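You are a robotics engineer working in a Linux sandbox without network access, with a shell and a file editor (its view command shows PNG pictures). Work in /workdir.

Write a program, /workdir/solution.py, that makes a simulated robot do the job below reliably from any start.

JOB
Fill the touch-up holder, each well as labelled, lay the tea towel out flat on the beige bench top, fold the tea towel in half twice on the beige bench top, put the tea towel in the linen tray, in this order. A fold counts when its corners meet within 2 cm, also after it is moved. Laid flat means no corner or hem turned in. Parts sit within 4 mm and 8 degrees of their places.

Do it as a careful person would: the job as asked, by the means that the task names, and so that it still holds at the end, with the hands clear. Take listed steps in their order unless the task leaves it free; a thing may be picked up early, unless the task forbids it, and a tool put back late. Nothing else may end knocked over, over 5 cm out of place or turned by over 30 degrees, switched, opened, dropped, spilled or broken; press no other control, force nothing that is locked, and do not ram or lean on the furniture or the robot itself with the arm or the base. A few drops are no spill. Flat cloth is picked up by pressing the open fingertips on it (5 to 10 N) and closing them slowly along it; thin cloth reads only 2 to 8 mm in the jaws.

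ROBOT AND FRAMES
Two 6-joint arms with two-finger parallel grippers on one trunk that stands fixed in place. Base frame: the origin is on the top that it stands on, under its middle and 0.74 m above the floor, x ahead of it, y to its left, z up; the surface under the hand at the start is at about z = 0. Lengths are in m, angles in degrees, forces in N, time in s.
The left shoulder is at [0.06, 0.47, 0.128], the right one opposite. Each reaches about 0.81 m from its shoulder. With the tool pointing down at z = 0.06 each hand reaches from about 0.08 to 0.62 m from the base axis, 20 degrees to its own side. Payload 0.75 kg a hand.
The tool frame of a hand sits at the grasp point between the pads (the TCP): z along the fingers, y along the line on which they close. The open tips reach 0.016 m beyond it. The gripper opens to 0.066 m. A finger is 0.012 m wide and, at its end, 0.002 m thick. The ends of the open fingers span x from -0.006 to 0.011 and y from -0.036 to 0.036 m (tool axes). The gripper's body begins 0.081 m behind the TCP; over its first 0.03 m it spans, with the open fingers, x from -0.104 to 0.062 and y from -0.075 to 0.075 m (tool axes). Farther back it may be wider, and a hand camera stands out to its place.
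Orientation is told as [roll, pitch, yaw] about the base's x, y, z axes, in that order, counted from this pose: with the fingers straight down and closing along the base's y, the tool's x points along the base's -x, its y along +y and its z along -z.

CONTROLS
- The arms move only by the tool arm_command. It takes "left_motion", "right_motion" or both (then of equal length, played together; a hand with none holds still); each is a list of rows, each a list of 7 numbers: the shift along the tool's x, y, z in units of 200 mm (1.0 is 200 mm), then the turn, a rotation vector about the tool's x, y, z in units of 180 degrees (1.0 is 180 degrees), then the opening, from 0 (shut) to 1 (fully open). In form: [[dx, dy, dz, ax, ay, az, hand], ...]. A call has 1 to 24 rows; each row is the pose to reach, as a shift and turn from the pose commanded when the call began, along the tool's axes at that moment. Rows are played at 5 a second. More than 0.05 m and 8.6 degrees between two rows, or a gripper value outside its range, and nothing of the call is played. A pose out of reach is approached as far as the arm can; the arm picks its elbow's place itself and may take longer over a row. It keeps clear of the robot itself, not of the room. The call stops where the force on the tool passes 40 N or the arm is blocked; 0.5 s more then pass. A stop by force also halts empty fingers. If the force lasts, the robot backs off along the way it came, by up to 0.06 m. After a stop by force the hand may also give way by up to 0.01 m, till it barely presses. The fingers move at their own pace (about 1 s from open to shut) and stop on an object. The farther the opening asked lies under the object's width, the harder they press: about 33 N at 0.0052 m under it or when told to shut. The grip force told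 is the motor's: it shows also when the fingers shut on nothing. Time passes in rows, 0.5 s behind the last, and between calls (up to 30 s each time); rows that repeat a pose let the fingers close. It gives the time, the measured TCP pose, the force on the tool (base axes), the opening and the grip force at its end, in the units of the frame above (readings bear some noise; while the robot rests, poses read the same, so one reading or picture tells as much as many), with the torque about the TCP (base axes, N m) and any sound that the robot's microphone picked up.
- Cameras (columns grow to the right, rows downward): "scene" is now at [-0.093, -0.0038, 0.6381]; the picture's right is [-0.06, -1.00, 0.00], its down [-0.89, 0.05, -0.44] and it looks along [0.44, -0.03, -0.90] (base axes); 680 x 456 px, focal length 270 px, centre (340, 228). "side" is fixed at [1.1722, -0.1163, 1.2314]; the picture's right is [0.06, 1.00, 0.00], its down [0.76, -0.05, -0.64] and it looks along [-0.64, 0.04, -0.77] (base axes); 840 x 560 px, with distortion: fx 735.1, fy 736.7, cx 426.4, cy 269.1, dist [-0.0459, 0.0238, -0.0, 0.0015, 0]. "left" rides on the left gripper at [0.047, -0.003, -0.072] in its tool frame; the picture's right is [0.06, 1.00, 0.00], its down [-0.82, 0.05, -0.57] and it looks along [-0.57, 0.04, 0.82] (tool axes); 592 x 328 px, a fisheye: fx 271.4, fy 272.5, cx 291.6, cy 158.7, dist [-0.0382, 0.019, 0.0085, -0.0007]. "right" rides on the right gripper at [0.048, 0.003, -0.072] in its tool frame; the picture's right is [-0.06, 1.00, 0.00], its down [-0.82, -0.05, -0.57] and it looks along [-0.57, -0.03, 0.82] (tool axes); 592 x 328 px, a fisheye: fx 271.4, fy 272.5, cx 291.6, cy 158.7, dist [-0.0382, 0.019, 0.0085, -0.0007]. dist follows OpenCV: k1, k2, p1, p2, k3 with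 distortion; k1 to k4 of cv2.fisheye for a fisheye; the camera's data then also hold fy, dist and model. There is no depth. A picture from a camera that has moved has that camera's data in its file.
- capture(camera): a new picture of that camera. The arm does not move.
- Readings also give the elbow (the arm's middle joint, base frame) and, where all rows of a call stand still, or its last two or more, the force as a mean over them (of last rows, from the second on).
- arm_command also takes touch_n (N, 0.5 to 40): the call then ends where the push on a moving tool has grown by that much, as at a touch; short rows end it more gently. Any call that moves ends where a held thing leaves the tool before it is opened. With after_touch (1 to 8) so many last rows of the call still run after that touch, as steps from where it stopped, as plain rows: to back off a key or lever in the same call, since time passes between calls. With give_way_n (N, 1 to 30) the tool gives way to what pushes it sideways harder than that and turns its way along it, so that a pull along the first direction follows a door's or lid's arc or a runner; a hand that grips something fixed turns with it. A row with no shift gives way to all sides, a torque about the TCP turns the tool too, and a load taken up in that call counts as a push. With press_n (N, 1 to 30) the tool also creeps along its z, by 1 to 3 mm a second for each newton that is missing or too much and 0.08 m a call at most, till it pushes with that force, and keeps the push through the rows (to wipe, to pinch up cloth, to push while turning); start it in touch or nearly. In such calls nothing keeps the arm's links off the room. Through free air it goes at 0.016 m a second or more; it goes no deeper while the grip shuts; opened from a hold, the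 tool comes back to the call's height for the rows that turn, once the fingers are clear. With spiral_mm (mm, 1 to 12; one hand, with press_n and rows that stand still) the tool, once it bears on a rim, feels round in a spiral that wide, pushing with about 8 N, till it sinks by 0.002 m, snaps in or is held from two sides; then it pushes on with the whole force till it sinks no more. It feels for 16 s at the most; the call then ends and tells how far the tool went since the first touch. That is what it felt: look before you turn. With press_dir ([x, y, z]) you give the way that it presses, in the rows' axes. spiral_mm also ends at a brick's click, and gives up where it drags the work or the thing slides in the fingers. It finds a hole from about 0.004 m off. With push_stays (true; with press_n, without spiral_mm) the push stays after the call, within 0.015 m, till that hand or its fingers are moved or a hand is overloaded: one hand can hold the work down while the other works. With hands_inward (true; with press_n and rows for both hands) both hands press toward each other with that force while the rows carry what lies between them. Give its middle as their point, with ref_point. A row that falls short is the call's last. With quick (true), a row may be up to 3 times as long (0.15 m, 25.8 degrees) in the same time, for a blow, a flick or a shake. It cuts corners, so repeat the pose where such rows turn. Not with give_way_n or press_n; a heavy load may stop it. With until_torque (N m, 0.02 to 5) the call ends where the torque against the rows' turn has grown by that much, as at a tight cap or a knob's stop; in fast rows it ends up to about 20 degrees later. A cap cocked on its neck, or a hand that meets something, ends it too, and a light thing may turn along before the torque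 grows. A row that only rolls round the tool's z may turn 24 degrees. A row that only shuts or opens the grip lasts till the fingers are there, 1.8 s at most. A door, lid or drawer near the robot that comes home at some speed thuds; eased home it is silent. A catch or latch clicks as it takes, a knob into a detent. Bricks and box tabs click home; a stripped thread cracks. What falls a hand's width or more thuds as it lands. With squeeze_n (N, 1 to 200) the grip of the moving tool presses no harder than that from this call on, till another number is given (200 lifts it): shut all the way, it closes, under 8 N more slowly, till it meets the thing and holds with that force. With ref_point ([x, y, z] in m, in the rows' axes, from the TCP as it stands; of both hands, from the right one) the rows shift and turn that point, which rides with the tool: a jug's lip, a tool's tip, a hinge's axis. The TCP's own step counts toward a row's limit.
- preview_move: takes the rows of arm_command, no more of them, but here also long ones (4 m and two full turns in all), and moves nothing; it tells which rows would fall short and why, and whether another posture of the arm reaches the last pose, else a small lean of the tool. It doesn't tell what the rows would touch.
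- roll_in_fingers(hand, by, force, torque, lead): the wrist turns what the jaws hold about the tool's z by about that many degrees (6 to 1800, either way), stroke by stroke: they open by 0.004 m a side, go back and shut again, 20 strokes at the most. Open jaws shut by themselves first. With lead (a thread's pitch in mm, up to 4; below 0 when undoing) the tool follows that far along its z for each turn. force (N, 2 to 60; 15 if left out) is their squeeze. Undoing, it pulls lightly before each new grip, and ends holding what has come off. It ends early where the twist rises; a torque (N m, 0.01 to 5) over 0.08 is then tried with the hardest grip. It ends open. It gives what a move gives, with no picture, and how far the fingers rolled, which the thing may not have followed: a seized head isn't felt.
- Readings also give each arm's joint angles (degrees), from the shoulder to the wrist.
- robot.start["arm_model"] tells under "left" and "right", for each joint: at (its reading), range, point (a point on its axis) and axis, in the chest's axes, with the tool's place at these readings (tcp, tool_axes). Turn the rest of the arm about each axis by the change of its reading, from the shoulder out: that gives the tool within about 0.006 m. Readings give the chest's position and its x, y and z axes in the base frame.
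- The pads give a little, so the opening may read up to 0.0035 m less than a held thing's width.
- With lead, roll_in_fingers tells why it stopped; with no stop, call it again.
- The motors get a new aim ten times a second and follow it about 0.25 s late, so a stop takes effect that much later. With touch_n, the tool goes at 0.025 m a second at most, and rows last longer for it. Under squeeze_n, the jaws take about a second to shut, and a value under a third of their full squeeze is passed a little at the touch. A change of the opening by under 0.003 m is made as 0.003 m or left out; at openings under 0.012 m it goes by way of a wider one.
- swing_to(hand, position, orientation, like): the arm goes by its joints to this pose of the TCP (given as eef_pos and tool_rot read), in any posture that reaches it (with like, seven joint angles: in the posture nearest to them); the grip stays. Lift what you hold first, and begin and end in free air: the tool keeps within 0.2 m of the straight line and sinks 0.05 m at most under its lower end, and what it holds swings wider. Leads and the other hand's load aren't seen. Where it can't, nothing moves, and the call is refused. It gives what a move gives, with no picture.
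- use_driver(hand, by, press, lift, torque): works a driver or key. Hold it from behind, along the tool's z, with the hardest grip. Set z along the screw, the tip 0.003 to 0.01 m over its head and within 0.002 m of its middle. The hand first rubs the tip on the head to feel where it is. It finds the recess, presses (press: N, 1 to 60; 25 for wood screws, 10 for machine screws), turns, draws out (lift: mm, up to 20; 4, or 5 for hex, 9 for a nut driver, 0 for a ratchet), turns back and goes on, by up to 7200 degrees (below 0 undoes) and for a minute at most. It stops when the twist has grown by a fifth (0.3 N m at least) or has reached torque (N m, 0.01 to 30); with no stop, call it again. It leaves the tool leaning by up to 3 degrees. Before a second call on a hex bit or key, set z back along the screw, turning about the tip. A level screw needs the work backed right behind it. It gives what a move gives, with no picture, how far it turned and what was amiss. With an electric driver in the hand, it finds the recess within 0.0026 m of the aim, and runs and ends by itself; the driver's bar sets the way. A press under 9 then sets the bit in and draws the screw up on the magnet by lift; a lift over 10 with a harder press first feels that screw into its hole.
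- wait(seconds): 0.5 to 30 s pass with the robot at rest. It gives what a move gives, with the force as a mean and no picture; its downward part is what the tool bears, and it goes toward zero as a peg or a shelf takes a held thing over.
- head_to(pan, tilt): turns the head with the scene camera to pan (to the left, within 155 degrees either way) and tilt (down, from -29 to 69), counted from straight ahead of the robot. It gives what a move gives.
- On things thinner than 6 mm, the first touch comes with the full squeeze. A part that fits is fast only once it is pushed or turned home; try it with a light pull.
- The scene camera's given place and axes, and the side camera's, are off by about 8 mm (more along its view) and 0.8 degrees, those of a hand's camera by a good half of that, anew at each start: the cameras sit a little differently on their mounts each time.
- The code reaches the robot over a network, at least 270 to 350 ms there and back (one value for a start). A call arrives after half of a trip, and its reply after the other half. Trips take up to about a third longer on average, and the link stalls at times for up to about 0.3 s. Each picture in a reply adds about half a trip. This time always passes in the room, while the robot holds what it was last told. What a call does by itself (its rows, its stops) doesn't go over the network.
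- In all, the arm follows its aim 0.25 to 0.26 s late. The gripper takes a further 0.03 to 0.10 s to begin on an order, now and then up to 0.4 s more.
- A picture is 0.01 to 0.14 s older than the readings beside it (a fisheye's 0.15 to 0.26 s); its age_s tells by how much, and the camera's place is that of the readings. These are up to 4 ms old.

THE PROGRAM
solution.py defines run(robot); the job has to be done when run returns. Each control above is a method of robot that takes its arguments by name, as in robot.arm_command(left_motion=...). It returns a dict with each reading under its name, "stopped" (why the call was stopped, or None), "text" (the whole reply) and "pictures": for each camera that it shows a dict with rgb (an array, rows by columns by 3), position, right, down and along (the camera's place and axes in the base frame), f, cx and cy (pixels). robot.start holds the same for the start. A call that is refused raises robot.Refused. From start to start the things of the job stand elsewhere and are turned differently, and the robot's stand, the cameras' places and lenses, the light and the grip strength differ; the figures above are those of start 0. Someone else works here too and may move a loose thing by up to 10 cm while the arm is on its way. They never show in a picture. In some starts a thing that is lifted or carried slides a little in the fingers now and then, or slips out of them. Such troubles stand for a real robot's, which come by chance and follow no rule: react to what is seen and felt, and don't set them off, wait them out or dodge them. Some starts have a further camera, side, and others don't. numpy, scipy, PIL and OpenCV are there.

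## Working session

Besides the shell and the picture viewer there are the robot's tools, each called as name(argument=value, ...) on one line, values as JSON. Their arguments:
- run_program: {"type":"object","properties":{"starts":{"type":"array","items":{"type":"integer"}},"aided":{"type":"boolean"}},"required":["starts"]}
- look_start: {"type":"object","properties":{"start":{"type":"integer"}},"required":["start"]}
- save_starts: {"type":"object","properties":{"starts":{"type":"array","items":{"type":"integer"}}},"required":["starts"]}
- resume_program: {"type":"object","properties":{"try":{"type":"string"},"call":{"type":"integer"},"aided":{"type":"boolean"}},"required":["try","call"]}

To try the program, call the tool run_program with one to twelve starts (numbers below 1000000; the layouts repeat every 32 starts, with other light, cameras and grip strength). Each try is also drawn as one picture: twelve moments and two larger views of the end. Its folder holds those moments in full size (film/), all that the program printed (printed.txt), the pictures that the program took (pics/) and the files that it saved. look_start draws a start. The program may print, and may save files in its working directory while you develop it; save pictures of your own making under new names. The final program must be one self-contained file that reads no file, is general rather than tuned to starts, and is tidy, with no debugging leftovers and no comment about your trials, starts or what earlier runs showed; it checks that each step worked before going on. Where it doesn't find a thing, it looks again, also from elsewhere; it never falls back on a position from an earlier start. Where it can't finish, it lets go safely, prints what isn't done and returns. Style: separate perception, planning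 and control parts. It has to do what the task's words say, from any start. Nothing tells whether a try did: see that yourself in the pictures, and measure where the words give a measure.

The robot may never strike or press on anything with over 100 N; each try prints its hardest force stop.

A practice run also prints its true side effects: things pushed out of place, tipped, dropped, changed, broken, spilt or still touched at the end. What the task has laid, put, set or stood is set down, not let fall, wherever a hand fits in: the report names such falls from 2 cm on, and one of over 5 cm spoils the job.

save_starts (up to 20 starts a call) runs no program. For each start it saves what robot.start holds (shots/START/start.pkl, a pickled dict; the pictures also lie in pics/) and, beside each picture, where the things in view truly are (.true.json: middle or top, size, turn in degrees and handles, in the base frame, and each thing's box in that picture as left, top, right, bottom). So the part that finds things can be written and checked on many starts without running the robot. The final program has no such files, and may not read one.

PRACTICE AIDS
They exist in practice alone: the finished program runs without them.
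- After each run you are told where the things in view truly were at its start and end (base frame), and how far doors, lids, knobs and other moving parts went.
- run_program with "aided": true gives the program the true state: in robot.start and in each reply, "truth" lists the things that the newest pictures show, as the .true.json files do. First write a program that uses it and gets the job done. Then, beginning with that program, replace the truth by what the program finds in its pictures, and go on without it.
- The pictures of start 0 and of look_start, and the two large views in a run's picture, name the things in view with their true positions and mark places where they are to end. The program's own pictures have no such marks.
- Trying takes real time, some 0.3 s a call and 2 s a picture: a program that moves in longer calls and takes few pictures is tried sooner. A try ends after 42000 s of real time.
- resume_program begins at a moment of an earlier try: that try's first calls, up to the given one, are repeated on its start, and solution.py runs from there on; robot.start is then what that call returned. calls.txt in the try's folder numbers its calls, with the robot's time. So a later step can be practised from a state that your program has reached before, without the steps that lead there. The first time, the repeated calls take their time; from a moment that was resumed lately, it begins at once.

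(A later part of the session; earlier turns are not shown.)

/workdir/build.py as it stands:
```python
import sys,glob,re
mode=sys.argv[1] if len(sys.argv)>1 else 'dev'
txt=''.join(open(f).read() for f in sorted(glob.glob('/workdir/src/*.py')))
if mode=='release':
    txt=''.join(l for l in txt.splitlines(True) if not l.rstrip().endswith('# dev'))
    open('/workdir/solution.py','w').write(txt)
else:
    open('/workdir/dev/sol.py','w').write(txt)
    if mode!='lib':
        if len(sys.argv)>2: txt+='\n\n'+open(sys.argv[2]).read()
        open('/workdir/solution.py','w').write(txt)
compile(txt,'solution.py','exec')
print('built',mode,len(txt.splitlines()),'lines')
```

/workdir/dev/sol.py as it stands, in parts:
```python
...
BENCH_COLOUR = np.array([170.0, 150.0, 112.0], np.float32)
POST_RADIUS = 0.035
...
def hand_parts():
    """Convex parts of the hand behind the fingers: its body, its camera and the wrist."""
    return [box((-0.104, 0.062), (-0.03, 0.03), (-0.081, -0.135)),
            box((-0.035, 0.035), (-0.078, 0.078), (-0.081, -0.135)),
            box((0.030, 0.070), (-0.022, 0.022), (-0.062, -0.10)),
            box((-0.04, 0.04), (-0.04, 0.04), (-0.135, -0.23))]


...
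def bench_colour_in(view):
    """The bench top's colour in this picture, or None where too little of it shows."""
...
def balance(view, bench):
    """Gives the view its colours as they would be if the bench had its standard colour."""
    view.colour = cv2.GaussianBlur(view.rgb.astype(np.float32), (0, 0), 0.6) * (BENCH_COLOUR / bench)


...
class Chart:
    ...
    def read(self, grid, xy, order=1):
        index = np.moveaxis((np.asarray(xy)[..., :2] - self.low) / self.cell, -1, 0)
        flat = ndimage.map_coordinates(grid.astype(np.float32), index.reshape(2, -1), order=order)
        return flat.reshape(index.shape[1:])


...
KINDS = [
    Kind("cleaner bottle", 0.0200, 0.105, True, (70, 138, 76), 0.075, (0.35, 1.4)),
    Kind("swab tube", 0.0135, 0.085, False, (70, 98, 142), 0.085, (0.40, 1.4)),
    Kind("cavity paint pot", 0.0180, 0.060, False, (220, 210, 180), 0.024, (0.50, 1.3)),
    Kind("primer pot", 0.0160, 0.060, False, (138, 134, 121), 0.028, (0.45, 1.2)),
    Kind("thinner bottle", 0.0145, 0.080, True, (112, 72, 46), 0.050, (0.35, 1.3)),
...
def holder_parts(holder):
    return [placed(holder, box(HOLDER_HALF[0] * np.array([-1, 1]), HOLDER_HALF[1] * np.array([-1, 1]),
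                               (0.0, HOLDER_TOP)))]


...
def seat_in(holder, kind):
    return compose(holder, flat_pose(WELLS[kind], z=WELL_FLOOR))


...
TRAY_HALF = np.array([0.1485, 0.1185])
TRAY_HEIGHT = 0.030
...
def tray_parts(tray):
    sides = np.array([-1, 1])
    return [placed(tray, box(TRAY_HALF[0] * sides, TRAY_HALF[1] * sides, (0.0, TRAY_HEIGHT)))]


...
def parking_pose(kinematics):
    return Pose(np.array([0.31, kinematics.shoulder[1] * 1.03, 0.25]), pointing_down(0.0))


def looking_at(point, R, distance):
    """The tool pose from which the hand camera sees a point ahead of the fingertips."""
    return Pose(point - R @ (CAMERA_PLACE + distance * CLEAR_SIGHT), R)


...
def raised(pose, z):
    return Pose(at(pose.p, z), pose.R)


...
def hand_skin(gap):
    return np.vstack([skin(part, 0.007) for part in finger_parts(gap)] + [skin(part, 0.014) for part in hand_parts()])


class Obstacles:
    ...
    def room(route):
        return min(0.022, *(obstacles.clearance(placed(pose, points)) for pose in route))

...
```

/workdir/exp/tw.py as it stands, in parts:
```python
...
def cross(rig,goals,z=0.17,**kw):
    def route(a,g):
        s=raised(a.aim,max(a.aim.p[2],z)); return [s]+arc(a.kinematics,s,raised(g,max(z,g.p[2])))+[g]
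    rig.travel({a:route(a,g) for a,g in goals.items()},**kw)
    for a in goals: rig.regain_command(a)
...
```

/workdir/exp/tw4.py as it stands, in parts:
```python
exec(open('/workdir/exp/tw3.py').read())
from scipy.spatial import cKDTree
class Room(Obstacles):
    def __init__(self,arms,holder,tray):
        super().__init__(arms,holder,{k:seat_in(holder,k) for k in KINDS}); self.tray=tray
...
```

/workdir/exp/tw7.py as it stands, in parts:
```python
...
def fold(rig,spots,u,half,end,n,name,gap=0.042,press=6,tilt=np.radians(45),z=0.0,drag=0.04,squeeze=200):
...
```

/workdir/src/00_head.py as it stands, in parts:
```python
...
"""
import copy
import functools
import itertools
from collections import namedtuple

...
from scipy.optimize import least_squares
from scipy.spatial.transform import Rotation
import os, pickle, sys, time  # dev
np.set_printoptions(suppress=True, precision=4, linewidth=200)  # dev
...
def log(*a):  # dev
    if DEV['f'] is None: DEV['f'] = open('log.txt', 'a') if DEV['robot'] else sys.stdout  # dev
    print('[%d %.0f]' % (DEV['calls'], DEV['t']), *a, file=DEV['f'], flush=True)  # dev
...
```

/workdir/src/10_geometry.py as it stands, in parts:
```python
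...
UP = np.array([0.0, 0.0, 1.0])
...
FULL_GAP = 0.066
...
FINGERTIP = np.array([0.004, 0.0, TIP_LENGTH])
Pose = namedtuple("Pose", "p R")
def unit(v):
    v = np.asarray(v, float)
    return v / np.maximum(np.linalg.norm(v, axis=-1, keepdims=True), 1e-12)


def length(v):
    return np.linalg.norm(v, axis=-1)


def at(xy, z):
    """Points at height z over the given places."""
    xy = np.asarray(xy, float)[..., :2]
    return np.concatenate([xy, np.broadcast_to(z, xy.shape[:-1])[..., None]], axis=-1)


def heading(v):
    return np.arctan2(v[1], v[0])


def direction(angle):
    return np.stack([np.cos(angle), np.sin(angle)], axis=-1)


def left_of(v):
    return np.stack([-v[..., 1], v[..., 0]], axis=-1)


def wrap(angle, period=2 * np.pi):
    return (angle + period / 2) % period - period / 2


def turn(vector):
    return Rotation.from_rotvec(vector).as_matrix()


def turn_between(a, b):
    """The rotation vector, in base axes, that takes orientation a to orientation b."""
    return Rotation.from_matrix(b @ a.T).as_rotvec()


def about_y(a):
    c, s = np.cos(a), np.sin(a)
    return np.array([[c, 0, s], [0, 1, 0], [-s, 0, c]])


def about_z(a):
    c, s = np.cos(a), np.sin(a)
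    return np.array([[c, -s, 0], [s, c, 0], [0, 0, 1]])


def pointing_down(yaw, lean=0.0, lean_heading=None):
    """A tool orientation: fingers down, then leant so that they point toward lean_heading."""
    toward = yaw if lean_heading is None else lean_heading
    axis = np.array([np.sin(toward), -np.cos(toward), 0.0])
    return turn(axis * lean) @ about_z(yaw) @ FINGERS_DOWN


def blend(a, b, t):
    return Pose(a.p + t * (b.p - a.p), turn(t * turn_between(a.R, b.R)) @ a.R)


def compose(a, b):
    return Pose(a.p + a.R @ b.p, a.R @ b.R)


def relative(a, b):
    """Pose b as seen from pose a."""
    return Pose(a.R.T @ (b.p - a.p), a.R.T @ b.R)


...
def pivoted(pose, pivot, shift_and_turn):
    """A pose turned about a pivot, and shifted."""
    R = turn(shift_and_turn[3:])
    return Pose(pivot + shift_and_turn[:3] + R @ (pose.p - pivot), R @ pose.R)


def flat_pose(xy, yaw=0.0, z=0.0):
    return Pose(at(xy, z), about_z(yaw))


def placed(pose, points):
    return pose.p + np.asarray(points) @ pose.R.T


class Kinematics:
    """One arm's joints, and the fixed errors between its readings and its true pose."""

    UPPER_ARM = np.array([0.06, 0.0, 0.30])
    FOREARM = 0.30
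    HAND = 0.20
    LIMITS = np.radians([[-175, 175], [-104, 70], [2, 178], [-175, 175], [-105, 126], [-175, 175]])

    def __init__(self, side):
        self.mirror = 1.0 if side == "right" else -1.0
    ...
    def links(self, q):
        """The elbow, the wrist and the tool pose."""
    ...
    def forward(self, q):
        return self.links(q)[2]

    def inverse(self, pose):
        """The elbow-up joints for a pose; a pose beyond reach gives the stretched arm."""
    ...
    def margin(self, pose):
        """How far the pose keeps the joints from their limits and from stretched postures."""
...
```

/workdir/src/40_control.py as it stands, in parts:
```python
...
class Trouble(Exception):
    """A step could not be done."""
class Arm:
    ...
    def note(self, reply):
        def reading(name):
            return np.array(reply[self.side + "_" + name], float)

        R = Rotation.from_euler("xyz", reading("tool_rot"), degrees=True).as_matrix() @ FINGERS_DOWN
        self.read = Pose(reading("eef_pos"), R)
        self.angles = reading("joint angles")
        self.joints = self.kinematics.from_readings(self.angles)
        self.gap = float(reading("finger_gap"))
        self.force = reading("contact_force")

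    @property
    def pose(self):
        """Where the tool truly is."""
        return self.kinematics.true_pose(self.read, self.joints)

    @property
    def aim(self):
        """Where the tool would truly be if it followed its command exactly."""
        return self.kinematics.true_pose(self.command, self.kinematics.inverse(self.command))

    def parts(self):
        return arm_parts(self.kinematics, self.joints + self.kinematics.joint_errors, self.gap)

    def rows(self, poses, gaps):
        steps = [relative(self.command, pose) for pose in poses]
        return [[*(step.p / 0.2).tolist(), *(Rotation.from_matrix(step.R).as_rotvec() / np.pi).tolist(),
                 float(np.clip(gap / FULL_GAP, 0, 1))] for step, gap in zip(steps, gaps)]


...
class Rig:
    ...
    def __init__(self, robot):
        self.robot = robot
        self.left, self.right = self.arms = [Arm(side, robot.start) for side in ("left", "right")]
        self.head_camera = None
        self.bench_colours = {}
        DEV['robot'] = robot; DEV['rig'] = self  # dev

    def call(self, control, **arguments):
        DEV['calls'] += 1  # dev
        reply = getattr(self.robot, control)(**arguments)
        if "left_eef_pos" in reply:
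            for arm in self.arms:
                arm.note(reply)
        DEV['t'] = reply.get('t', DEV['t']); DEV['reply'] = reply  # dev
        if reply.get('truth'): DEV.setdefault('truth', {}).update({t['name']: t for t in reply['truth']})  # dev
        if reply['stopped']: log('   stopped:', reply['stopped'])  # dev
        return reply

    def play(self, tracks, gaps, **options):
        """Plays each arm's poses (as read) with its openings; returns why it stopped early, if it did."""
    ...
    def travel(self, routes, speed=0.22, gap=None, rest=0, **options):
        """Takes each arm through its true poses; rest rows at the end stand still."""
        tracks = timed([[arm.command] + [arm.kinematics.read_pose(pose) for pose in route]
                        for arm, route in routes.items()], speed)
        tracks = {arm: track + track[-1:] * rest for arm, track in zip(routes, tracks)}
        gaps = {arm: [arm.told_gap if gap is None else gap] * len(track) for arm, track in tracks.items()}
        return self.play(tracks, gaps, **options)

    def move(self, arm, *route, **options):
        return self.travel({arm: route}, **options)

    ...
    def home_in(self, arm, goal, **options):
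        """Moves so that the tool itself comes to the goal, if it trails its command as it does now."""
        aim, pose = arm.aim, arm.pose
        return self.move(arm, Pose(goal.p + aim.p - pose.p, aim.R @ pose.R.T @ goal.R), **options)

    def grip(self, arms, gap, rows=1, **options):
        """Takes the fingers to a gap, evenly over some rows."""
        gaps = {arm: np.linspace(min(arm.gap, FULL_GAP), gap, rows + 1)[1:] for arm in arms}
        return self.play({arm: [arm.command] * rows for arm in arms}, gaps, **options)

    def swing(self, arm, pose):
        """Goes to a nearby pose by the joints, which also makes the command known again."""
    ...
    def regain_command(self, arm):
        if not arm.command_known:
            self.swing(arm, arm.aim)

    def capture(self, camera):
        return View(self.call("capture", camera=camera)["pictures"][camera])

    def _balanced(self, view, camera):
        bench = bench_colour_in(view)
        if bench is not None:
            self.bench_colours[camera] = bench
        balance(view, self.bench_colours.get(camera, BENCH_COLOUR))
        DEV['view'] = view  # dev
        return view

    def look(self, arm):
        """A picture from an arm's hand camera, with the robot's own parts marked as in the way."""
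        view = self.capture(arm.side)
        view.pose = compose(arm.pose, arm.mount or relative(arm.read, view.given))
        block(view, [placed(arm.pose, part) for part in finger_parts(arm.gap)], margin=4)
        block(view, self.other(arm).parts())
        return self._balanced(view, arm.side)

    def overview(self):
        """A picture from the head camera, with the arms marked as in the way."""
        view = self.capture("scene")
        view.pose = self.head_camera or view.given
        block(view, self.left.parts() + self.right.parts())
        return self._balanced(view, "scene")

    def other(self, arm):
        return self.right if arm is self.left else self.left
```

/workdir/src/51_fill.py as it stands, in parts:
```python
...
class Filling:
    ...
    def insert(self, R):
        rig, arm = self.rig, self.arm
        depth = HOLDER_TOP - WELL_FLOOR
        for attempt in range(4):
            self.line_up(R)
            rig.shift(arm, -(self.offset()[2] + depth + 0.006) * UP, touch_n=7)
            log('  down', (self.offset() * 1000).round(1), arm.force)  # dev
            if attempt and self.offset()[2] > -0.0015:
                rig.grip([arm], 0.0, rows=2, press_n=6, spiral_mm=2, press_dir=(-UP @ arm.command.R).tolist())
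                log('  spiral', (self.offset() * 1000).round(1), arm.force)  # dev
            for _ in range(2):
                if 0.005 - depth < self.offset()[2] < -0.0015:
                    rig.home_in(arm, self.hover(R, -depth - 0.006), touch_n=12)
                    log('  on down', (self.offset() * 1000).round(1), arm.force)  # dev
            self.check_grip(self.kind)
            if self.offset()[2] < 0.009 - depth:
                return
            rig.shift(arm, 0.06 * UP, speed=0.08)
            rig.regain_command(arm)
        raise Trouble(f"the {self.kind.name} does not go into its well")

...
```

View /workdir/tmp/a.png

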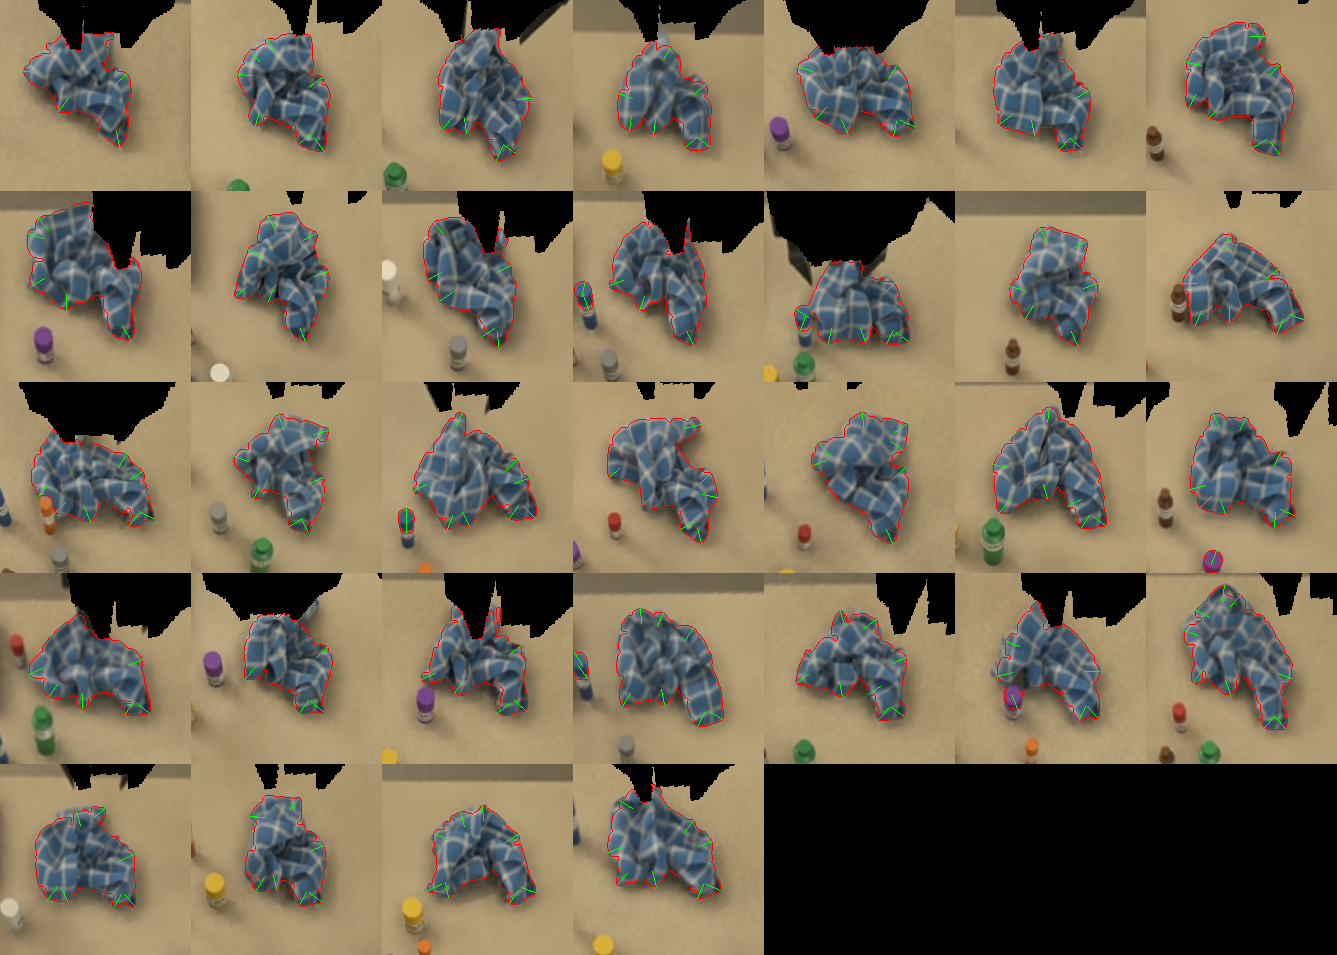

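```bash
cd /workdir && python3 - <<'EOF'
import re
p='src/00_head.py'; s=open(p).read()
s=s.replace("from scipy.spatial.transform import Rotation\n","from scipy.spatial import cKDTree\nfrom scipy.spatial.transform import Rotation\n"); open(p,'w').write(s)
p='src/10_geometry.py'; s=open(p).read()
s=s.replace('''class Kinematics:
''','''def tip_of(pose):
    """The point between the fingertips."""
    return placed(pose, FINGERTIP)


def tool_at(tip, R):
    return Pose(np.asarray(tip, float) - R @ FINGERTIP, R)


def moved(pose, offset):
    return Pose(pose.p + offset, pose.R)


def yaw_of(R):
    """The yaw that an orientation has once its fingers are brought straight down."""
    axis = np.cross(R[:, 2], -UP)
    return heading(-(turn(unit(axis) * np.arctan2(length(axis), -R[2, 2])) @ R)[:, 0])


class Kinematics:
''',1); open(p,'w').write(s)
p='src/40_control.py'; s=open(p).read()
s=s.replace('''        self.force = reading("contact_force")
''','''        self.force, self.torque = reading("contact_force"), reading("ft_torque")
''')
s=s.replace('''    def parts(self):
''','''    @property
    def tip(self):
        return tip_of(self.pose)

    @property
    def down(self):
        """The way down in the axes of the next call's rows."""
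        return (-UP @ self.command.R).tolist()

    def parts(self):
''')
s=s.replace('''        reply = getattr(self.robot, control)(**arguments)
''','''        try:
            reply = getattr(self.robot, control)(**arguments)
        except self.robot.Refused as refusal:
            log('   REFUSED', control, refusal)  # dev
            raise Trouble(f"the robot refused a call: {refusal}") from None
''')
s=s.replace('''        if not arm.command_known:
            self.swing(arm, arm.aim)
''','''        if not arm.command_known:
            with contextlib.suppress(Trouble):
                self.swing(arm, arm.aim)
''')
s=s.replace('''        self.bench_colours = {}
''','''        self.bench_colours = defaultdict(list)
''')
s=s.replace('''    def _balanced(self, view, camera):
        bench = bench_colour_in(view)
        if bench is not None:
            self.bench_colours[camera] = bench
        balance(view, self.bench_colours.get(camera, BENCH_COLOUR))
''','''    def _balanced(self, view, camera, bare_bench):
        """Sets a view's colours by the bench in it if that lies bare, or else by the camera's earlier pictures."""
        earlier = self.bench_colours[camera]
        bench = bench_colour_in(view) if bare_bench or not earlier else None
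        if bench is None:
            bench = np.median(earlier or [BENCH_COLOUR], axis=0)
        else:
            earlier.append(bench)
        balance(view, bench)
''')
s=s.replace('def look(self, arm):','def look(self, arm, bare_bench=True):').replace('return self._balanced(view, arm.side)','return self._balanced(view, arm.side, bare_bench)')
s=s.replace('def overview(self):','def overview(self, bare_bench=True):').replace('return self._balanced(view, "scene")','return self._balanced(view, "scene", bare_bench)')
open(p,'w').write(s)
p='src/00_head.py'; s=open(p).read()
s=s.replace("import copy\n","import contextlib\nimport copy\n").replace("from collections import namedtuple","from collections import defaultdict, namedtuple"); open(p,'w').write(s)
p='src/51_fill.py'; s=open(p).read()
s=s.replace("press_dir=(-UP @ arm.command.R).tolist()","press_dir=arm.down"); open(p,'w').write(s)
EOF
cat > src/31_plan_towel.py <<'EOF'


# ======================================================================================
# Planning: where the hands go with the towel
# ======================================================================================

Hand = namedtuple("Hand", "kinematics pose")
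LEAST_ROOM = 0.008
HOVER = 0.035


class Room(Obstacles):
    """The filled holder, the tray and the robot's stand; lane is the y of the free way between holder and tray."""

    def __init__(self, arms, holder, tray):
        super().__init__(arms, holder, {kind: seat_in(holder, kind) for kind in KINDS})
        self.tray = tray
        self.holder_edge = holder_parts(holder)[0][:, 1].min()
        self.lane = (self.holder_edge + tray_parts(tray)[0][:, 1].max()) / 2 - 0.005

    def clearance(self, points):
        local = (points - self.tray.p) @ self.tray.R
        from_rim = np.abs((np.abs(local[:, :2]) - TRAY_HALF).max(axis=1)) - 0.002
        from_tray = np.hypot(np.maximum(from_rim, 0), np.maximum(local[:, 2] - TRAY_HEIGHT, 0))
        return min(super().clearance(points), from_tray.min())

    def in_tray(self, points, inset=0.0):
        local = (at(points, 0.0) - self.tray.p) @ self.tray.R
        return (np.abs(local[..., :2]) < TRAY_HALF - inset).all(axis=-1)

    def for_hand(self, kinematics, pose, gap):
        """The clearance of a hand from the obstacles, of its body from the bench and of its arm from the post."""
        return min(self.clearance(placed(pose, hand_skin(round(gap, 3)))),
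                   placed(pose, np.vstack(hand_parts()))[:, 2].min(),
                   length(link_points(kinematics, pose)[:, :2]).min() - POST_RADIUS - 0.05)

    def for_route(self, kinematics, route, gap=0.0, margin=0.05):
        """The least clearance along a route; below zero where the arm cannot follow it."""
        if min(kinematics.margin(pose) for pose in route) < margin:
            return -1.0
        if np.abs(np.diff([kinematics.inverse(pose)[5] for pose in route])).max(initial=0.0) > np.pi:
            return -1.0
        return min(self.for_hand(kinematics, pose, gap) for pose in route)


def link_points(kinematics, pose):
    elbow, wrist, _ = kinematics.links(kinematics.inverse(pose))
    return np.vstack([np.linspace(kinematics.shoulder, elbow, 6), np.linspace(elbow, wrist, 7)])


@functools.lru_cache(maxsize=1)
def hand_tree():
    return cKDTree(hand_skin(0.04))


def apart(a, b):
    """How far two hands and their arms are from each other, up to a few centimetres."""
    def from_hand(points, hand, reach):
        return min(hand_tree().query((points - hand.pose.p) @ hand.pose.R, distance_upper_bound=reach)[0].min(), reach)

    links_a, links_b = link_points(*a), link_points(*b)
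    return min(from_hand(placed(a.pose, hand_skin(0.04)[::3]), b, 0.06),
               from_hand(links_a, b, 0.11) - 0.05, from_hand(links_b, a, 0.11) - 0.05,
               length(links_a[:, None] - links_b).min() - 0.10)


def reaching(kinematics, tip, R):
    """The pose with the fingertips at a point, leaning outward from orientation R as little as the reach allows."""
    axis = at(-left_of(direction(kinematics.azimuth(tip))), 0.0)
    poses = [tool_at(tip, R)]
    for lean in np.arange(0.03, 1.9, 0.03):
        if kinematics.margin(poses[-1]) > 0.13:
            return poses[-1]
        poses.append(tool_at(tip, turn(axis * lean) @ R))
    return max(poses, key=kinematics.margin)


def in_steps(poses, step=0.04):
    """The way from the first pose through the others, in short steps."""
    steps = []
    for a, b in zip(poses, poses[1:]):
        count = int(max(length(b.p - a.p) / step, length(turn_between(a.R, b.R)) / 0.25)) + 1
        steps += [blend(a, b, t) for t in np.arange(1, count + 1) / count]
    return steps


def plan_transfer(room, hand, goal, gap, other):
    """A route for an empty hand over the cloth and the obstacles, clear of the other hand."""
    kinematics, start = hand

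    def lifted(pose, height):
        return reaching(kinematics, at(tip_of(pose), max(height, tip_of(pose)[2])), pose.R)

    def over(height, detour):
        top, end = lifted(start, height), lifted(moved(goal, at(unit(goal.p - other.pose.p) * detour, 0.0)), height)
        first, last = kinematics.inverse(top), kinematics.inverse(end)
        return [kinematics.forward(joints) for joints in np.linspace(first, last, 9)] + [blend(end, goal, 0.5), goal]

    def clearance(route):
        return min(0.035, *(room.for_hand(kinematics, pose, gap) for pose in route[1:-2]),
                   *(apart(Hand(kinematics, pose), other) + 0.01 for pose in route[1:]))

    if length((goal.p - start.p)[:2]) < 0.06 and length(turn_between(start.R, goal.R)) < 0.5:
        return [raised(start, max(start.p[2], min(goal.p[2], start.p[2] + 0.03))), goal]
    best = None
    for height, detour in itertools.product((0.11, 0.15, 0.20), (0.0, 0.04, 0.08)):
        route = over(height, detour)
        free = clearance(route)
        if best is None or free > best[0] + 0.003:
            best = (free, route)
        if free >= 0.035:
            break
    if best[0] < 0.02: log('   tight transfer %.3f' % best[0])  # dev
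    return best[1]


def pinch_poses(kinematics, room, spot, across, gap, slack=0):
    """Poses with both fingertips at the height of a spot, closing along a direction give or take some degrees.

    They come with their costs, the cheapest first.
    """
    azimuth = kinematics.azimuth(spot)
    options = []
    for skew, flip, lean in itertools.product(range(-slack, slack + 1, 15), (-90, 90), range(-35, 36, 5)):
        yaw = heading(across) + np.radians(skew + flip)
        cost = np.radians(1.5 * abs(skew) + abs(lean)) + 0.05 * abs(wrap(yaw - azimuth))
        options.append((cost, tool_at(spot, pointing_down(yaw, np.radians(lean)))))
    for cost, pose in sorted(options, key=lambda option: option[0]):
        if room.for_route(kinematics, [pose, moved(pose, 0.06 * UP)], gap, margin=0.11) > LEAST_ROOM:
            yield cost, pose


def plan_pinch(kinematics, room, spot, across, gap, slack=0, other=None):
    """The best pose for a pinch, or None."""
    poses = (pose for _, pose in pinch_poses(kinematics, room, spot, across, gap, slack))
    return next((pose for pose in poses if other is None or apart(Hand(kinematics, pose), other) > 0.015), None)


def plan_look(kinematics, room, point, yaw, distance):
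    """A pose at about this yaw from which the hand camera sees a point from above, or None."""
    azimuth = kinematics.azimuth(point)
    poses = (looking_at(point, pointing_down(yaw, lean, azimuth), distance) for lean in np.arange(0.0, 1.1, 0.04))
    return next((pose for pose in poses if room.for_route(kinematics, [pose], FULL_GAP, margin=0.08) > 0.02), None)


def holding_route(hand, tips, turned=0.0):
    """Upright poses that take the fingertips through some points while the hand's yaw changes by an angle."""
    kinematics, start = hand
    corners = np.vstack([tip_of(start), tips])
    points = np.vstack([np.linspace(a, b, 4)[1:] for a, b in zip(corners, corners[1:])])
    first, last = kinematics.azimuth(corners[0]), kinematics.azimuth(corners[-1])
    roll = wrap(yaw_of(start.R) - first)
    rolls = np.linspace(roll, np.clip(roll + turned - wrap(last - first), -2.6, 2.6), len(points) + 1)[1:]
    return [reaching(kinematics, point, pointing_down(kinematics.azimuth(point) + roll))
            for point, roll in zip(points, rolls)]


def pair_routes(hands, middles, shares=None, span=None):
    """Routes for the left and the right hand on which their middle goes through some points.

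    By the given share of the way at each point, the line between them is turned to run along y.
    """
    line = tip_of(hands[0].pose) - tip_of(hands[1].pose)
    turned = 0.0 if shares is None else wrap(np.pi / 2 - heading(line))
    shares = np.zeros(len(middles)) if shares is None else np.array(shares)
    halves = at(direction(heading(line) + turned * shares) * (span or length(line[:2])) / 2, 0.0)
    return [holding_route(hand, np.array(middles) + side * halves, turned) for hand, side in zip(hands, (1, -1))]


def plan_hem_lift(room, hands, way):
    """Routes that raise a held hem to where it hangs free, ready to be laid out toward +x (way 1) or -x (way -1)."""
    middle = (tip_of(hands[0].pose) + tip_of(hands[1].pose))[:2] / 2
    shares, heights = np.array([0.15, 0.4, 0.8, 1.0]), np.array([0.08, 0.17, 0.28, 0.33])
    options = []
    for x in (0.125, 0.145, 0.17) if way > 0 else (0.49, 0.47, 0.44):
        middles = at(middle + shares[:, None] * ([x, room.lane] - middle), heights)
        options.append(pair_routes(hands, middles, [0.1, 0.4, 0.9, 1.0]))
        if all(room.for_route(hand.kinematics, route[-3:]) > 0.02 for hand, route in zip(hands, options[-1])):
            break
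    return options[-1]


def hem_lay(start, way):
    """The points through which the middle of a hanging hem goes as the towel is laid out behind it."""
    return [at(start[:2] + [way * along, 0.0], z)
            for along, z in ((0.0, 0.275), (0.10, 0.20), (0.20, 0.10), (0.265, 0.045), (0.295, 0.032))]


Fold = namedtuple("Fold", "hang inset gap press least_gap end_x tilts")
FIRST_FOLD = Fold(hang=0.130, inset=0.014, gap=0.042, press=6, least_gap=0.001, end_x=0.210, tilts=[(14, 45)])
SECOND_FOLD = Fold(hang=0.200, inset=0.012, gap=0.048, press=8, least_gap=0.0032, end_x=0.178,
                   tilts=[(30, 30), (38, 30), (46, 30)])
FoldPlan = namedtuple("FoldPlan", "pinches base lift lay")


def edge_frame(xy, z, way, tilt=0.0):
    """The frame of a held edge that travels along a way, with the hands leaning ahead of it."""
    return Pose(at(xy, z), about_z(heading(way)) @ about_y(tilt))


def fold_frames(fold, end, first_tilt, last_tilt):
    """Frames for a fold's edge from where the cloth hangs free to where it lies, after being drawn toward -x."""
    way, hang = np.array([-1.0, 0.0]), fold.hang
    course = [(hang + 0.11, hang + 0.018, 0.0), (hang + 0.07, hang - 0.008, 0.0), (hang - 0.02, hang - 0.045, 0.3),
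              (0.04, 0.038, 1.0), (0.012, 0.017, 1.0), (0.0, 0.011, 1.0)]
    return [edge_frame(end - before * way, z, way, np.radians(first_tilt + share * (last_tilt - first_tilt)))
            for before, z, share in course]


def plan_fold(arms, room, fold, spots, end_y):
    """How both hands pinch a fold's line at two spots (left, right), lift it and lay it down; None if they cannot."""
    line, middle = unit(spots[0] - spots[1])[:2], spots.mean(axis=0)
    base = edge_frame(middle, middle[2], left_of(line))
    options = [list(pinch_poses(kinematics, room, spot, left_of(line), fold.gap))
               for kinematics, spot in zip(arms, spots)]
    for tilts, nearer in itertools.product(fold.tilts, (0.0, 0.015)):
        lay = fold_frames(fold, np.array([fold.end_x - nearer, end_y]), *tilts)
        hanging = moved(lay[0], 0.012 * UP)
        lift = [raised(base, 0.03), Pose(at(middle, hanging.p[2]), blend(base, hanging, 0.3).R), hanging]
        frames = [base] + in_steps([base] + lift + lay, 0.08)
        routes = []
        for kinematics, poses in zip(arms, options):
            own = ((cost, [compose(frame, relative(base, pose)) for frame in frames]) for cost, pose in poses)
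            routes.append([(cost, route) for cost, route in own if room.for_route(kinematics, route) > LEAST_ROOM])
        for (_, left), (_, right) in sorted(itertools.product(*routes), key=lambda pair: pair[0][0] + pair[1][0]):
            if all(apart(Hand(arms[0], a), Hand(arms[1], b)) > 0.02 for a, b in zip(left, right)):
                log('   fold plan', tilts, nearer, [np.degrees([np.arccos(-g.R[2, 2]), yaw_of(g.R)]).round() for g in (left[0], right[0])], 'room', [round(room.for_route(k, r), 3) for k, r in zip(arms, (left, right))], 'margin', [round(min(map(k.margin, r)), 2) for k, r in zip(arms, (left, right))])  # dev
                return FoldPlan((left[0], right[0]), base, in_steps(lift), in_steps(lay))
    return None


def place_for_second_fold(room):
    """Where the once-folded towel lies best: along x, and far enough from the holder for the left hand to lean."""
    return flat_pose((0.31, min(-0.02, room.holder_edge - 0.21)), np.pi)


def plan_slide(kinematics, now, goal, contact):
    """Poses for shut fingers that rest on a point of a flat piece and take it along from one pose to another."""
    frames = [now] + in_steps([now, goal], 0.05)
    points = [placed(frame, at(contact * (1 + 0.02 * i / len(frames)), 0.003)) for i, frame in enumerate(frames)]
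    turned = np.linspace(0, turn_between(now.R, goal.R)[2], len(frames))
    first, last = kinematics.azimuth(points[0]), kinematics.azimuth(points[-1])
    yaw = first + wrap(last - first - turned[-1]) / 2
    return [reaching(kinematics, point, pointing_down(yaw + angle)) for point, angle in zip(points, turned)]


SCOOP_GAP = 0.04
SCOOP_TILT = np.radians(45)
Scoop = namedtuple("Scoop", "before under shut")


def plan_scoop(kinematics, room, nose, outward):
    """How the lower finger slides on the bench under a fold's edge and the upper one shuts on it; or None."""
    yaw = min((heading(outward) + side * np.pi / 2 for side in (-1, 1)),
              key=lambda yaw: abs(wrap(yaw - kinematics.azimuth(nose))))
    R = pointing_down(yaw, SCOOP_TILT, heading(-outward))
    to_lower_tip = -np.sign(R[2, 1]) * R[:, 1] * SCOOP_GAP / 2
    before, under = (tool_at(at(nose + ahead * outward, 0.0) - to_lower_tip, R) for ahead in (0.02, -0.022))
    fits = room.for_route(kinematics, [moved(before, 0.06 * UP), before, under], SCOOP_GAP, margin=0.1) > 0.012
    return Scoop(before, under, moved(under, to_lower_tip)) if fits else None


def plan_carry(hand, tray, outward):
    """Routes that lift a scooped packet, take it beyond the tray's far rim, and lay it in over that rim."""
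    kinematics, start = hand
    nose, hang, way = tip_of(start)[:2], SECOND_FOLD.hang, -tray.R[:2, 0]
    hold = relative(edge_frame(nose, tip_of(start)[2], outward, SCOOP_TILT), start)
    rim = tray.p[:2] - TRAY_HALF[0] * way

    def pose(xy, z, way):
        poses = [compose(edge_frame(xy, z, way, tilt), hold) for tilt in np.radians(np.arange(22, 61, 4))]
        return next((pose for pose in poses if kinematics.margin(moved(pose, 0.02 * UP)) > 0.1), poses[-1])

    high = hang + 0.075
    lift = [moved(start, 0.025 * UP)] + [pose(nose - back * outward, z, outward)
                                         for back, z in ((0.03, 0.12), (0.09, hang), (0.11, high))]
    course = [(-0.045, hang + 0.012), (0.02, hang + 0.012), (0.055, hang - 0.003), (0.085, hang - 0.038),
              (0.107, hang - 0.072), (0.14, hang - 0.095), (0.2, 0.056), (TRAY_HALF[0] + 0.088, 0.022)]
    return lift, pose(rim - 0.045 * way, high, way), [pose(rim + inside * way, z, way) for inside, z in course]
EOF
cat > src/41_control_cloth.py <<'EOF'


# ======================================================================================
# Control: touching, pinching and laying cloth
# ======================================================================================

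EMPTY_GAP = 0.0009


class ClothHands:
    """The moves of the two hands on cloth."""

    def __init__(self, rig):
        self.rig, self.room = rig, None

    @staticmethod
    def hand(arm):
        return Hand(arm.kinematics, arm.aim)

    def both(self):
        return [self.hand(arm) for arm in self.rig.arms]

    def go_to(self, arm, goal, gap):
        route = plan_transfer(self.room, self.hand(arm), goal, max(gap, arm.gap), self.hand(self.rig.other(arm)))
        stopped = self.rig.move(arm, *route, gap=gap, rest=2)
        self.rig.regain_command(arm)
        if stopped:
            raise Trouble(f"the {arm.side} arm was stopped on its way")

    def park(self, *arms):
        for arm in sorted(arms, key=lambda arm: arm.kinematics.mirror * arm.tip[1]):
            goal = parking_pose(arm.kinematics)
            if length(arm.aim.p - goal.p) > 0.03:
                self.go_to(arm, goal, FULL_GAP)

    def rise(self, arms, height):
        self.rig.travel({arm: [moved(arm.aim, height * UP)] for arm in arms}, speed=0.1, rest=1)
        for arm in arms:
            self.rig.regain_command(arm)

    # Taking hold

    def touch(self, arm, goal):
        """Comes down from over the goal till the fingertips bear."""
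        self.rig.home_in(arm, moved(goal, 0.018 * UP), speed=0.05)
        self.rig.home_in(arm, moved(goal, -0.012 * UP), touch_n=5)

    def touch_exactly(self, arm, goal):
        """Touches down, and again while the fingers are off the goal along the line on which they close."""
        across, shift = goal.R[:, 1], np.zeros(3)
        for attempt in range(4):
            self.touch(arm, moved(goal, shift))
            miss = (arm.tip - tip_of(goal)) @ across
            log('   touch', arm.side, 'miss %.1f' % (miss * 1000), ((arm.tip - tip_of(goal)) * 1000).round(1))  # dev
            if abs(miss) < 0.0018 + 0.0005 * attempt or attempt == 3:
                return
            shift -= 0.8 * miss * across
            self.rise([arm], HOVER)

    def press(self, arm, force, tilt=0.0):
        """Presses the fingertips down, after tilting the line between them by an angle; the push stays."""
        goal = pivoted(arm.command, tip_of(arm.command), np.append(np.zeros(3), tilt * self.tilt_axis(arm.command)))
        self.rig.play({arm: [goal] * 3}, {arm: [arm.told_gap] * 3}, press_n=force, press_dir=arm.down, push_stays=True)

    @staticmethod
    def tilt_axis(pose):
        return unit(np.cross(pose.R[:, 1], UP))

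    def level(self, arm, force):
        """Presses, and tilts the hand till both fingertips bear about alike."""
        step, limits, nudge = 0.0, {}, np.radians(0.35)
        hist = []  # dev
        for attempt in range(7):
            self.press(arm, force, step)
            tilt = np.arcsin(arm.pose.R[2, 1])
            lopsided = -(arm.torque @ self.tilt_axis(arm.pose)) / max(arm.force[2], 3.0) / (arm.gap / 2)
            hist.append('%.2f/%.2f/%.0f' % (np.degrees(tilt), lopsided, arm.force[2]))  # dev
            side, step = np.sign(lopsided), 0.0
            if abs(lopsided) < 0.5:
                if arm.force[2] <= 0.5 * force:
                    continue
                if abs(tilt) < 0.02:
                    break
            limits[side] = tilt
            if len(limits) == 2:
                step = -side * np.clip(np.ptp(list(limits.values())) / 2, 0.002, 0.008)
            else:
                step = -side * max(tilt * side + 0.5 * nudge, nudge * (1 + 0.5 * attempt))
        log('   level', arm.side, *hist, 'at', arm.tip)  # dev

    def shut(self, arms, force):
        """Closes the fingers slowly along the cloth while they press on it."""
        for _ in range(5):
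            rows = max(1, int(max(arm.gap for arm in arms) / 0.004))
            way = dict(press_dir=arms[0].down) if len(arms) == 1 else {}
            if not self.rig.grip(arms, 0.0, rows=rows, press_n=force, **way):
                return

    def spread(self, arms, gap, force):
        """Opens the fingers while they press on the cloth, which smooths it between them."""
        way = dict(press_dir=arms[0].down) if len(arms) == 1 else {}
        self.rig.grip(arms, gap, rows=9, press_n=force, **way)

    # Moving with the cloth

    def check_hold(self, arms):
        if any(arm.gap < EMPTY_GAP for arm in arms):
            raise Trouble("the towel slipped out of the fingers")

    def carry(self, routes, speed, rest=0):
        """Takes holding hands along their routes."""
        stopped = self.rig.travel(routes, speed=speed, rest=rest)
        self.check_hold(routes)
        if stopped:
            raise Trouble("an arm was stopped with the towel")

    def carry_pair(self, routes, speed, rest=0):
        self.carry(dict(zip(self.rig.arms, routes)), speed, rest)

    def lay(self, routes):
        """Takes holding hands through their poses one by one, making up for how far they sag."""
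        for poses in zip(*routes.values()):
            sags = [np.clip(arm.aim.p[2] - arm.pose.p[2], -0.005, 0.025) for arm in routes]
            self.carry({arm: [moved(pose, sag * UP)] for arm, pose, sag in zip(routes, poses, sags)}, speed=0.08)
            log('     lay', *[(arm.tip * 1000).round() for arm in routes], 'want z %.0f' % (tip_of(poses[0])[2] * 1000), *[arm.gap for arm in routes])  # dev

    def pull_taut(self, step, longest):
        """Draws the holding hands apart till the cloth holds them back, and eases off; returns their span."""
        left, right = self.rig.arms
        lags = []
        spans = []  # dev
        while length(left.tip - right.tip) < longest and len(lags) < 25:
            outward = at(unit((left.tip - right.tip)[:2]), 0.0)
            self.carry_pair([[moved(left.aim, step * outward)], [moved(right.aim, -step * outward)]], 0.03, rest=1)
            lags.append((left.command.p - left.read.p - right.command.p + right.read.p) @ outward)
            spans.append(length(left.tip - right.tip))  # dev
            if len(lags) > 2 and lags[-1] - min(lags[1:][-5:]) > 0.9 * step:
                self.carry_pair([[moved(left.aim, -0.002 * outward)], [moved(right.aim, 0.002 * outward)]], 0.03)
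                break
        log('   pull', np.round(spans, 3), np.round(lags, 4) * 1000, left.gap, right.gap)  # dev
        return length(left.tip - right.tip)

    def slide(self, routes, force):
        """Sets shut fingers on the cloth at the start of their routes and drags it along."""
        for arm, route in routes.items():
            self.go_to(arm, moved(route[0], HOVER * UP), 0.0)
        for arm, route in routes.items():
            self.touch(arm, route[0])
        misses = {arm: arm.tip - tip_of(route[0]) for arm, route in routes.items()}
        for poses in list(zip(*routes.values()))[1:]:
            steps = {arm: [moved(pose, at(misses[arm], arm.tip[2] - tip_of(pose)[2]))] for arm, pose in zip(routes, poses)}
            if self.rig.travel(steps, speed=0.06, press_n=force):
                raise Trouble("an arm was stopped while it slid the towel")
        self.rise(list(routes), 0.04)

    def scoop(self, arm, scoop):
        """Slides the lower finger under a fold's edge and shuts the upper one onto it."""
        self.go_to(arm, moved(scoop.before, HOVER * UP), SCOOP_GAP)
        self.touch(arm, scoop.before)
        self.rig.grip([arm], SCOOP_GAP, rows=3, press_n=2, press_dir=arm.down)
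        shares = np.arange(1, 9) / 8
        ahead = at(scoop.under.p - arm.pose.p, 0.0)
        self.rig.play({arm: [moved(arm.command, share * ahead) for share in shares]}, {arm: [SCOOP_GAP] * 8},
                      press_n=2, press_dir=arm.down)
        log('   under', ((arm.pose.p - scoop.under.p) * 1000).round(1))  # dev
        self.rig.play({arm: [moved(arm.command, share * (scoop.shut.p - scoop.under.p)) for share in shares]},
                      {arm: SCOOP_GAP * (1 - shares)})
        self.rig.grip([arm], 0.0, rows=3)

    # Letting go

    def let_go(self, arms):
        self.rig.grip(arms, 0.05, rows=4)
        self.rise(arms, 0.08)

    def slip_off(self, arm, aside=0.0):
        """Lets go of a fold's edge that lies on the bench, and draws the fingers out of it."""
        self.rig.regain_command(arm)
        self.rig.move(arm, moved(arm.aim, 0.012 * UP), speed=0.01, gap=0.04)
        self.rig.move(arm, moved(arm.aim, aside - 0.04 * arm.aim.R[:, 2]), speed=0.04, rest=1)

    def give_up_hold(self):
        """Lowers whatever the hands still hold onto the lane, and lets go."""
        shut = [arm for arm in self.rig.arms if arm.told_gap == 0]
        routes = {}
        for arm in shut:
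            if arm.tip[2] > 0.06 and arm.gap > EMPTY_GAP:
                self.rig.regain_command(arm)
                lane = self.room.lane
                place = np.clip(arm.tip[:2], [0.2, lane - 0.2], [0.4, lane + 0.18])
                routes[arm] = holding_route(self.hand(arm), [at(place, max(0.7 * arm.tip[2], 0.06)), at(place, 0.05)])
        if routes:
            self.rig.travel(routes, speed=0.12)
        if shut:
            self.rig.travel({arm: [moved(arm.aim, 0.012 * UP)] for arm in shut}, speed=0.01, gap=0.04)
        self.rise([arm for arm in self.rig.arms if arm.tip[2] < 0.08] or shut or self.rig.arms[:1], 0.05)
EOF
```

```text
(no output)
```

```bash
cd /workdir && wc -l src/*.py && tail -22 src/41_control_cloth.py && python3 build.py lib && grep -n "contextlib\|defaultdict\|cKDTree\|def tip_of\|bare_bench" src/*.py | head -20
```

```text
    33 src/00_head.py
   253 src/10_geometry.py
   228 src/20_see_base.py
   153 src/21_see_holder.py
   233 src/22_see_containers.py
   176 src/23_see_towel.py
   197 src/30_plan.py
   279 src/31_plan_towel.py
   194 src/40_control.py
   196 src/41_control_cloth.py
    90 src/50_setup.py
   319 src/51_fill.py
  2351 total

    def slip_off(self, arm, aside=0.0):
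        """Lets go of a fold's edge that lies on the bench, and draws the fingers out of it."""
        self.rig.regain_command(arm)
        self.rig.move(arm, moved(arm.aim, 0.012 * UP), speed=0.01, gap=0.04)
        self.rig.move(arm, moved(arm.aim, aside - 0.04 * arm.aim.R[:, 2]), speed=0.04, rest=1)

    def give_up_hold(self):
        """Lowers whatever the hands still hold onto the lane, and lets go."""
        shut = [arm for arm in self.rig.arms if arm.told_gap == 0]
        routes = {}
        for arm in shut:
            if arm.tip[2] > 0.06 and arm.gap > EMPTY_GAP:
                self.rig.regain_command(arm)
                lane = self.room.lane
                place = np.clip(arm.tip[:2], [0.2, lane - 0.2], [0.4, lane + 0.18])
                routes[arm] = holding_route(self.hand(arm), [at(place, max(0.7 * arm.tip[2], 0.06)), at(place, 0.05)])
        if routes:
            self.rig.travel(routes, speed=0.12)
        if shut:
            self.rig.travel({arm: [moved(arm.aim, 0.012 * UP)] for arm in shut}, speed=0.01, gap=0.04)
        self.rise([arm for arm in self.rig.arms if arm.tip[2] < 0.08] or shut or self.rig.arms[:1], 0.05)
built lib 2351 lines
src/00_head.py:6:import contextlib
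src/00_head.py:10:from collections import defaultdict, namedtuple
src/00_head.py:16:from scipy.spatial import cKDTree
src/10_geometry.py:104:def tip_of(pose):
src/31_plan_towel.py:53:    return cKDTree(hand_skin(0.04))
src/40_control.py:87:        self.bench_colours = defaultdict(list)
src/40_control.py:160:            with contextlib.suppress(Trouble):
src/40_control.py:166:    def _balanced(self, view, camera, bare_bench):
src/40_control.py:169:        bench = bench_colour_in(view) if bare_bench or not earlier else None
src/40_control.py:178:    def look(self, arm, bare_bench=True):
src/40_control.py:184:        return self._balanced(view, arm.side, bare_bench)
src/40_control.py:186:    def overview(self, bare_bench=True):
src/40_control.py:191:        return self._balanced(view, "scene", bare_bench)
```

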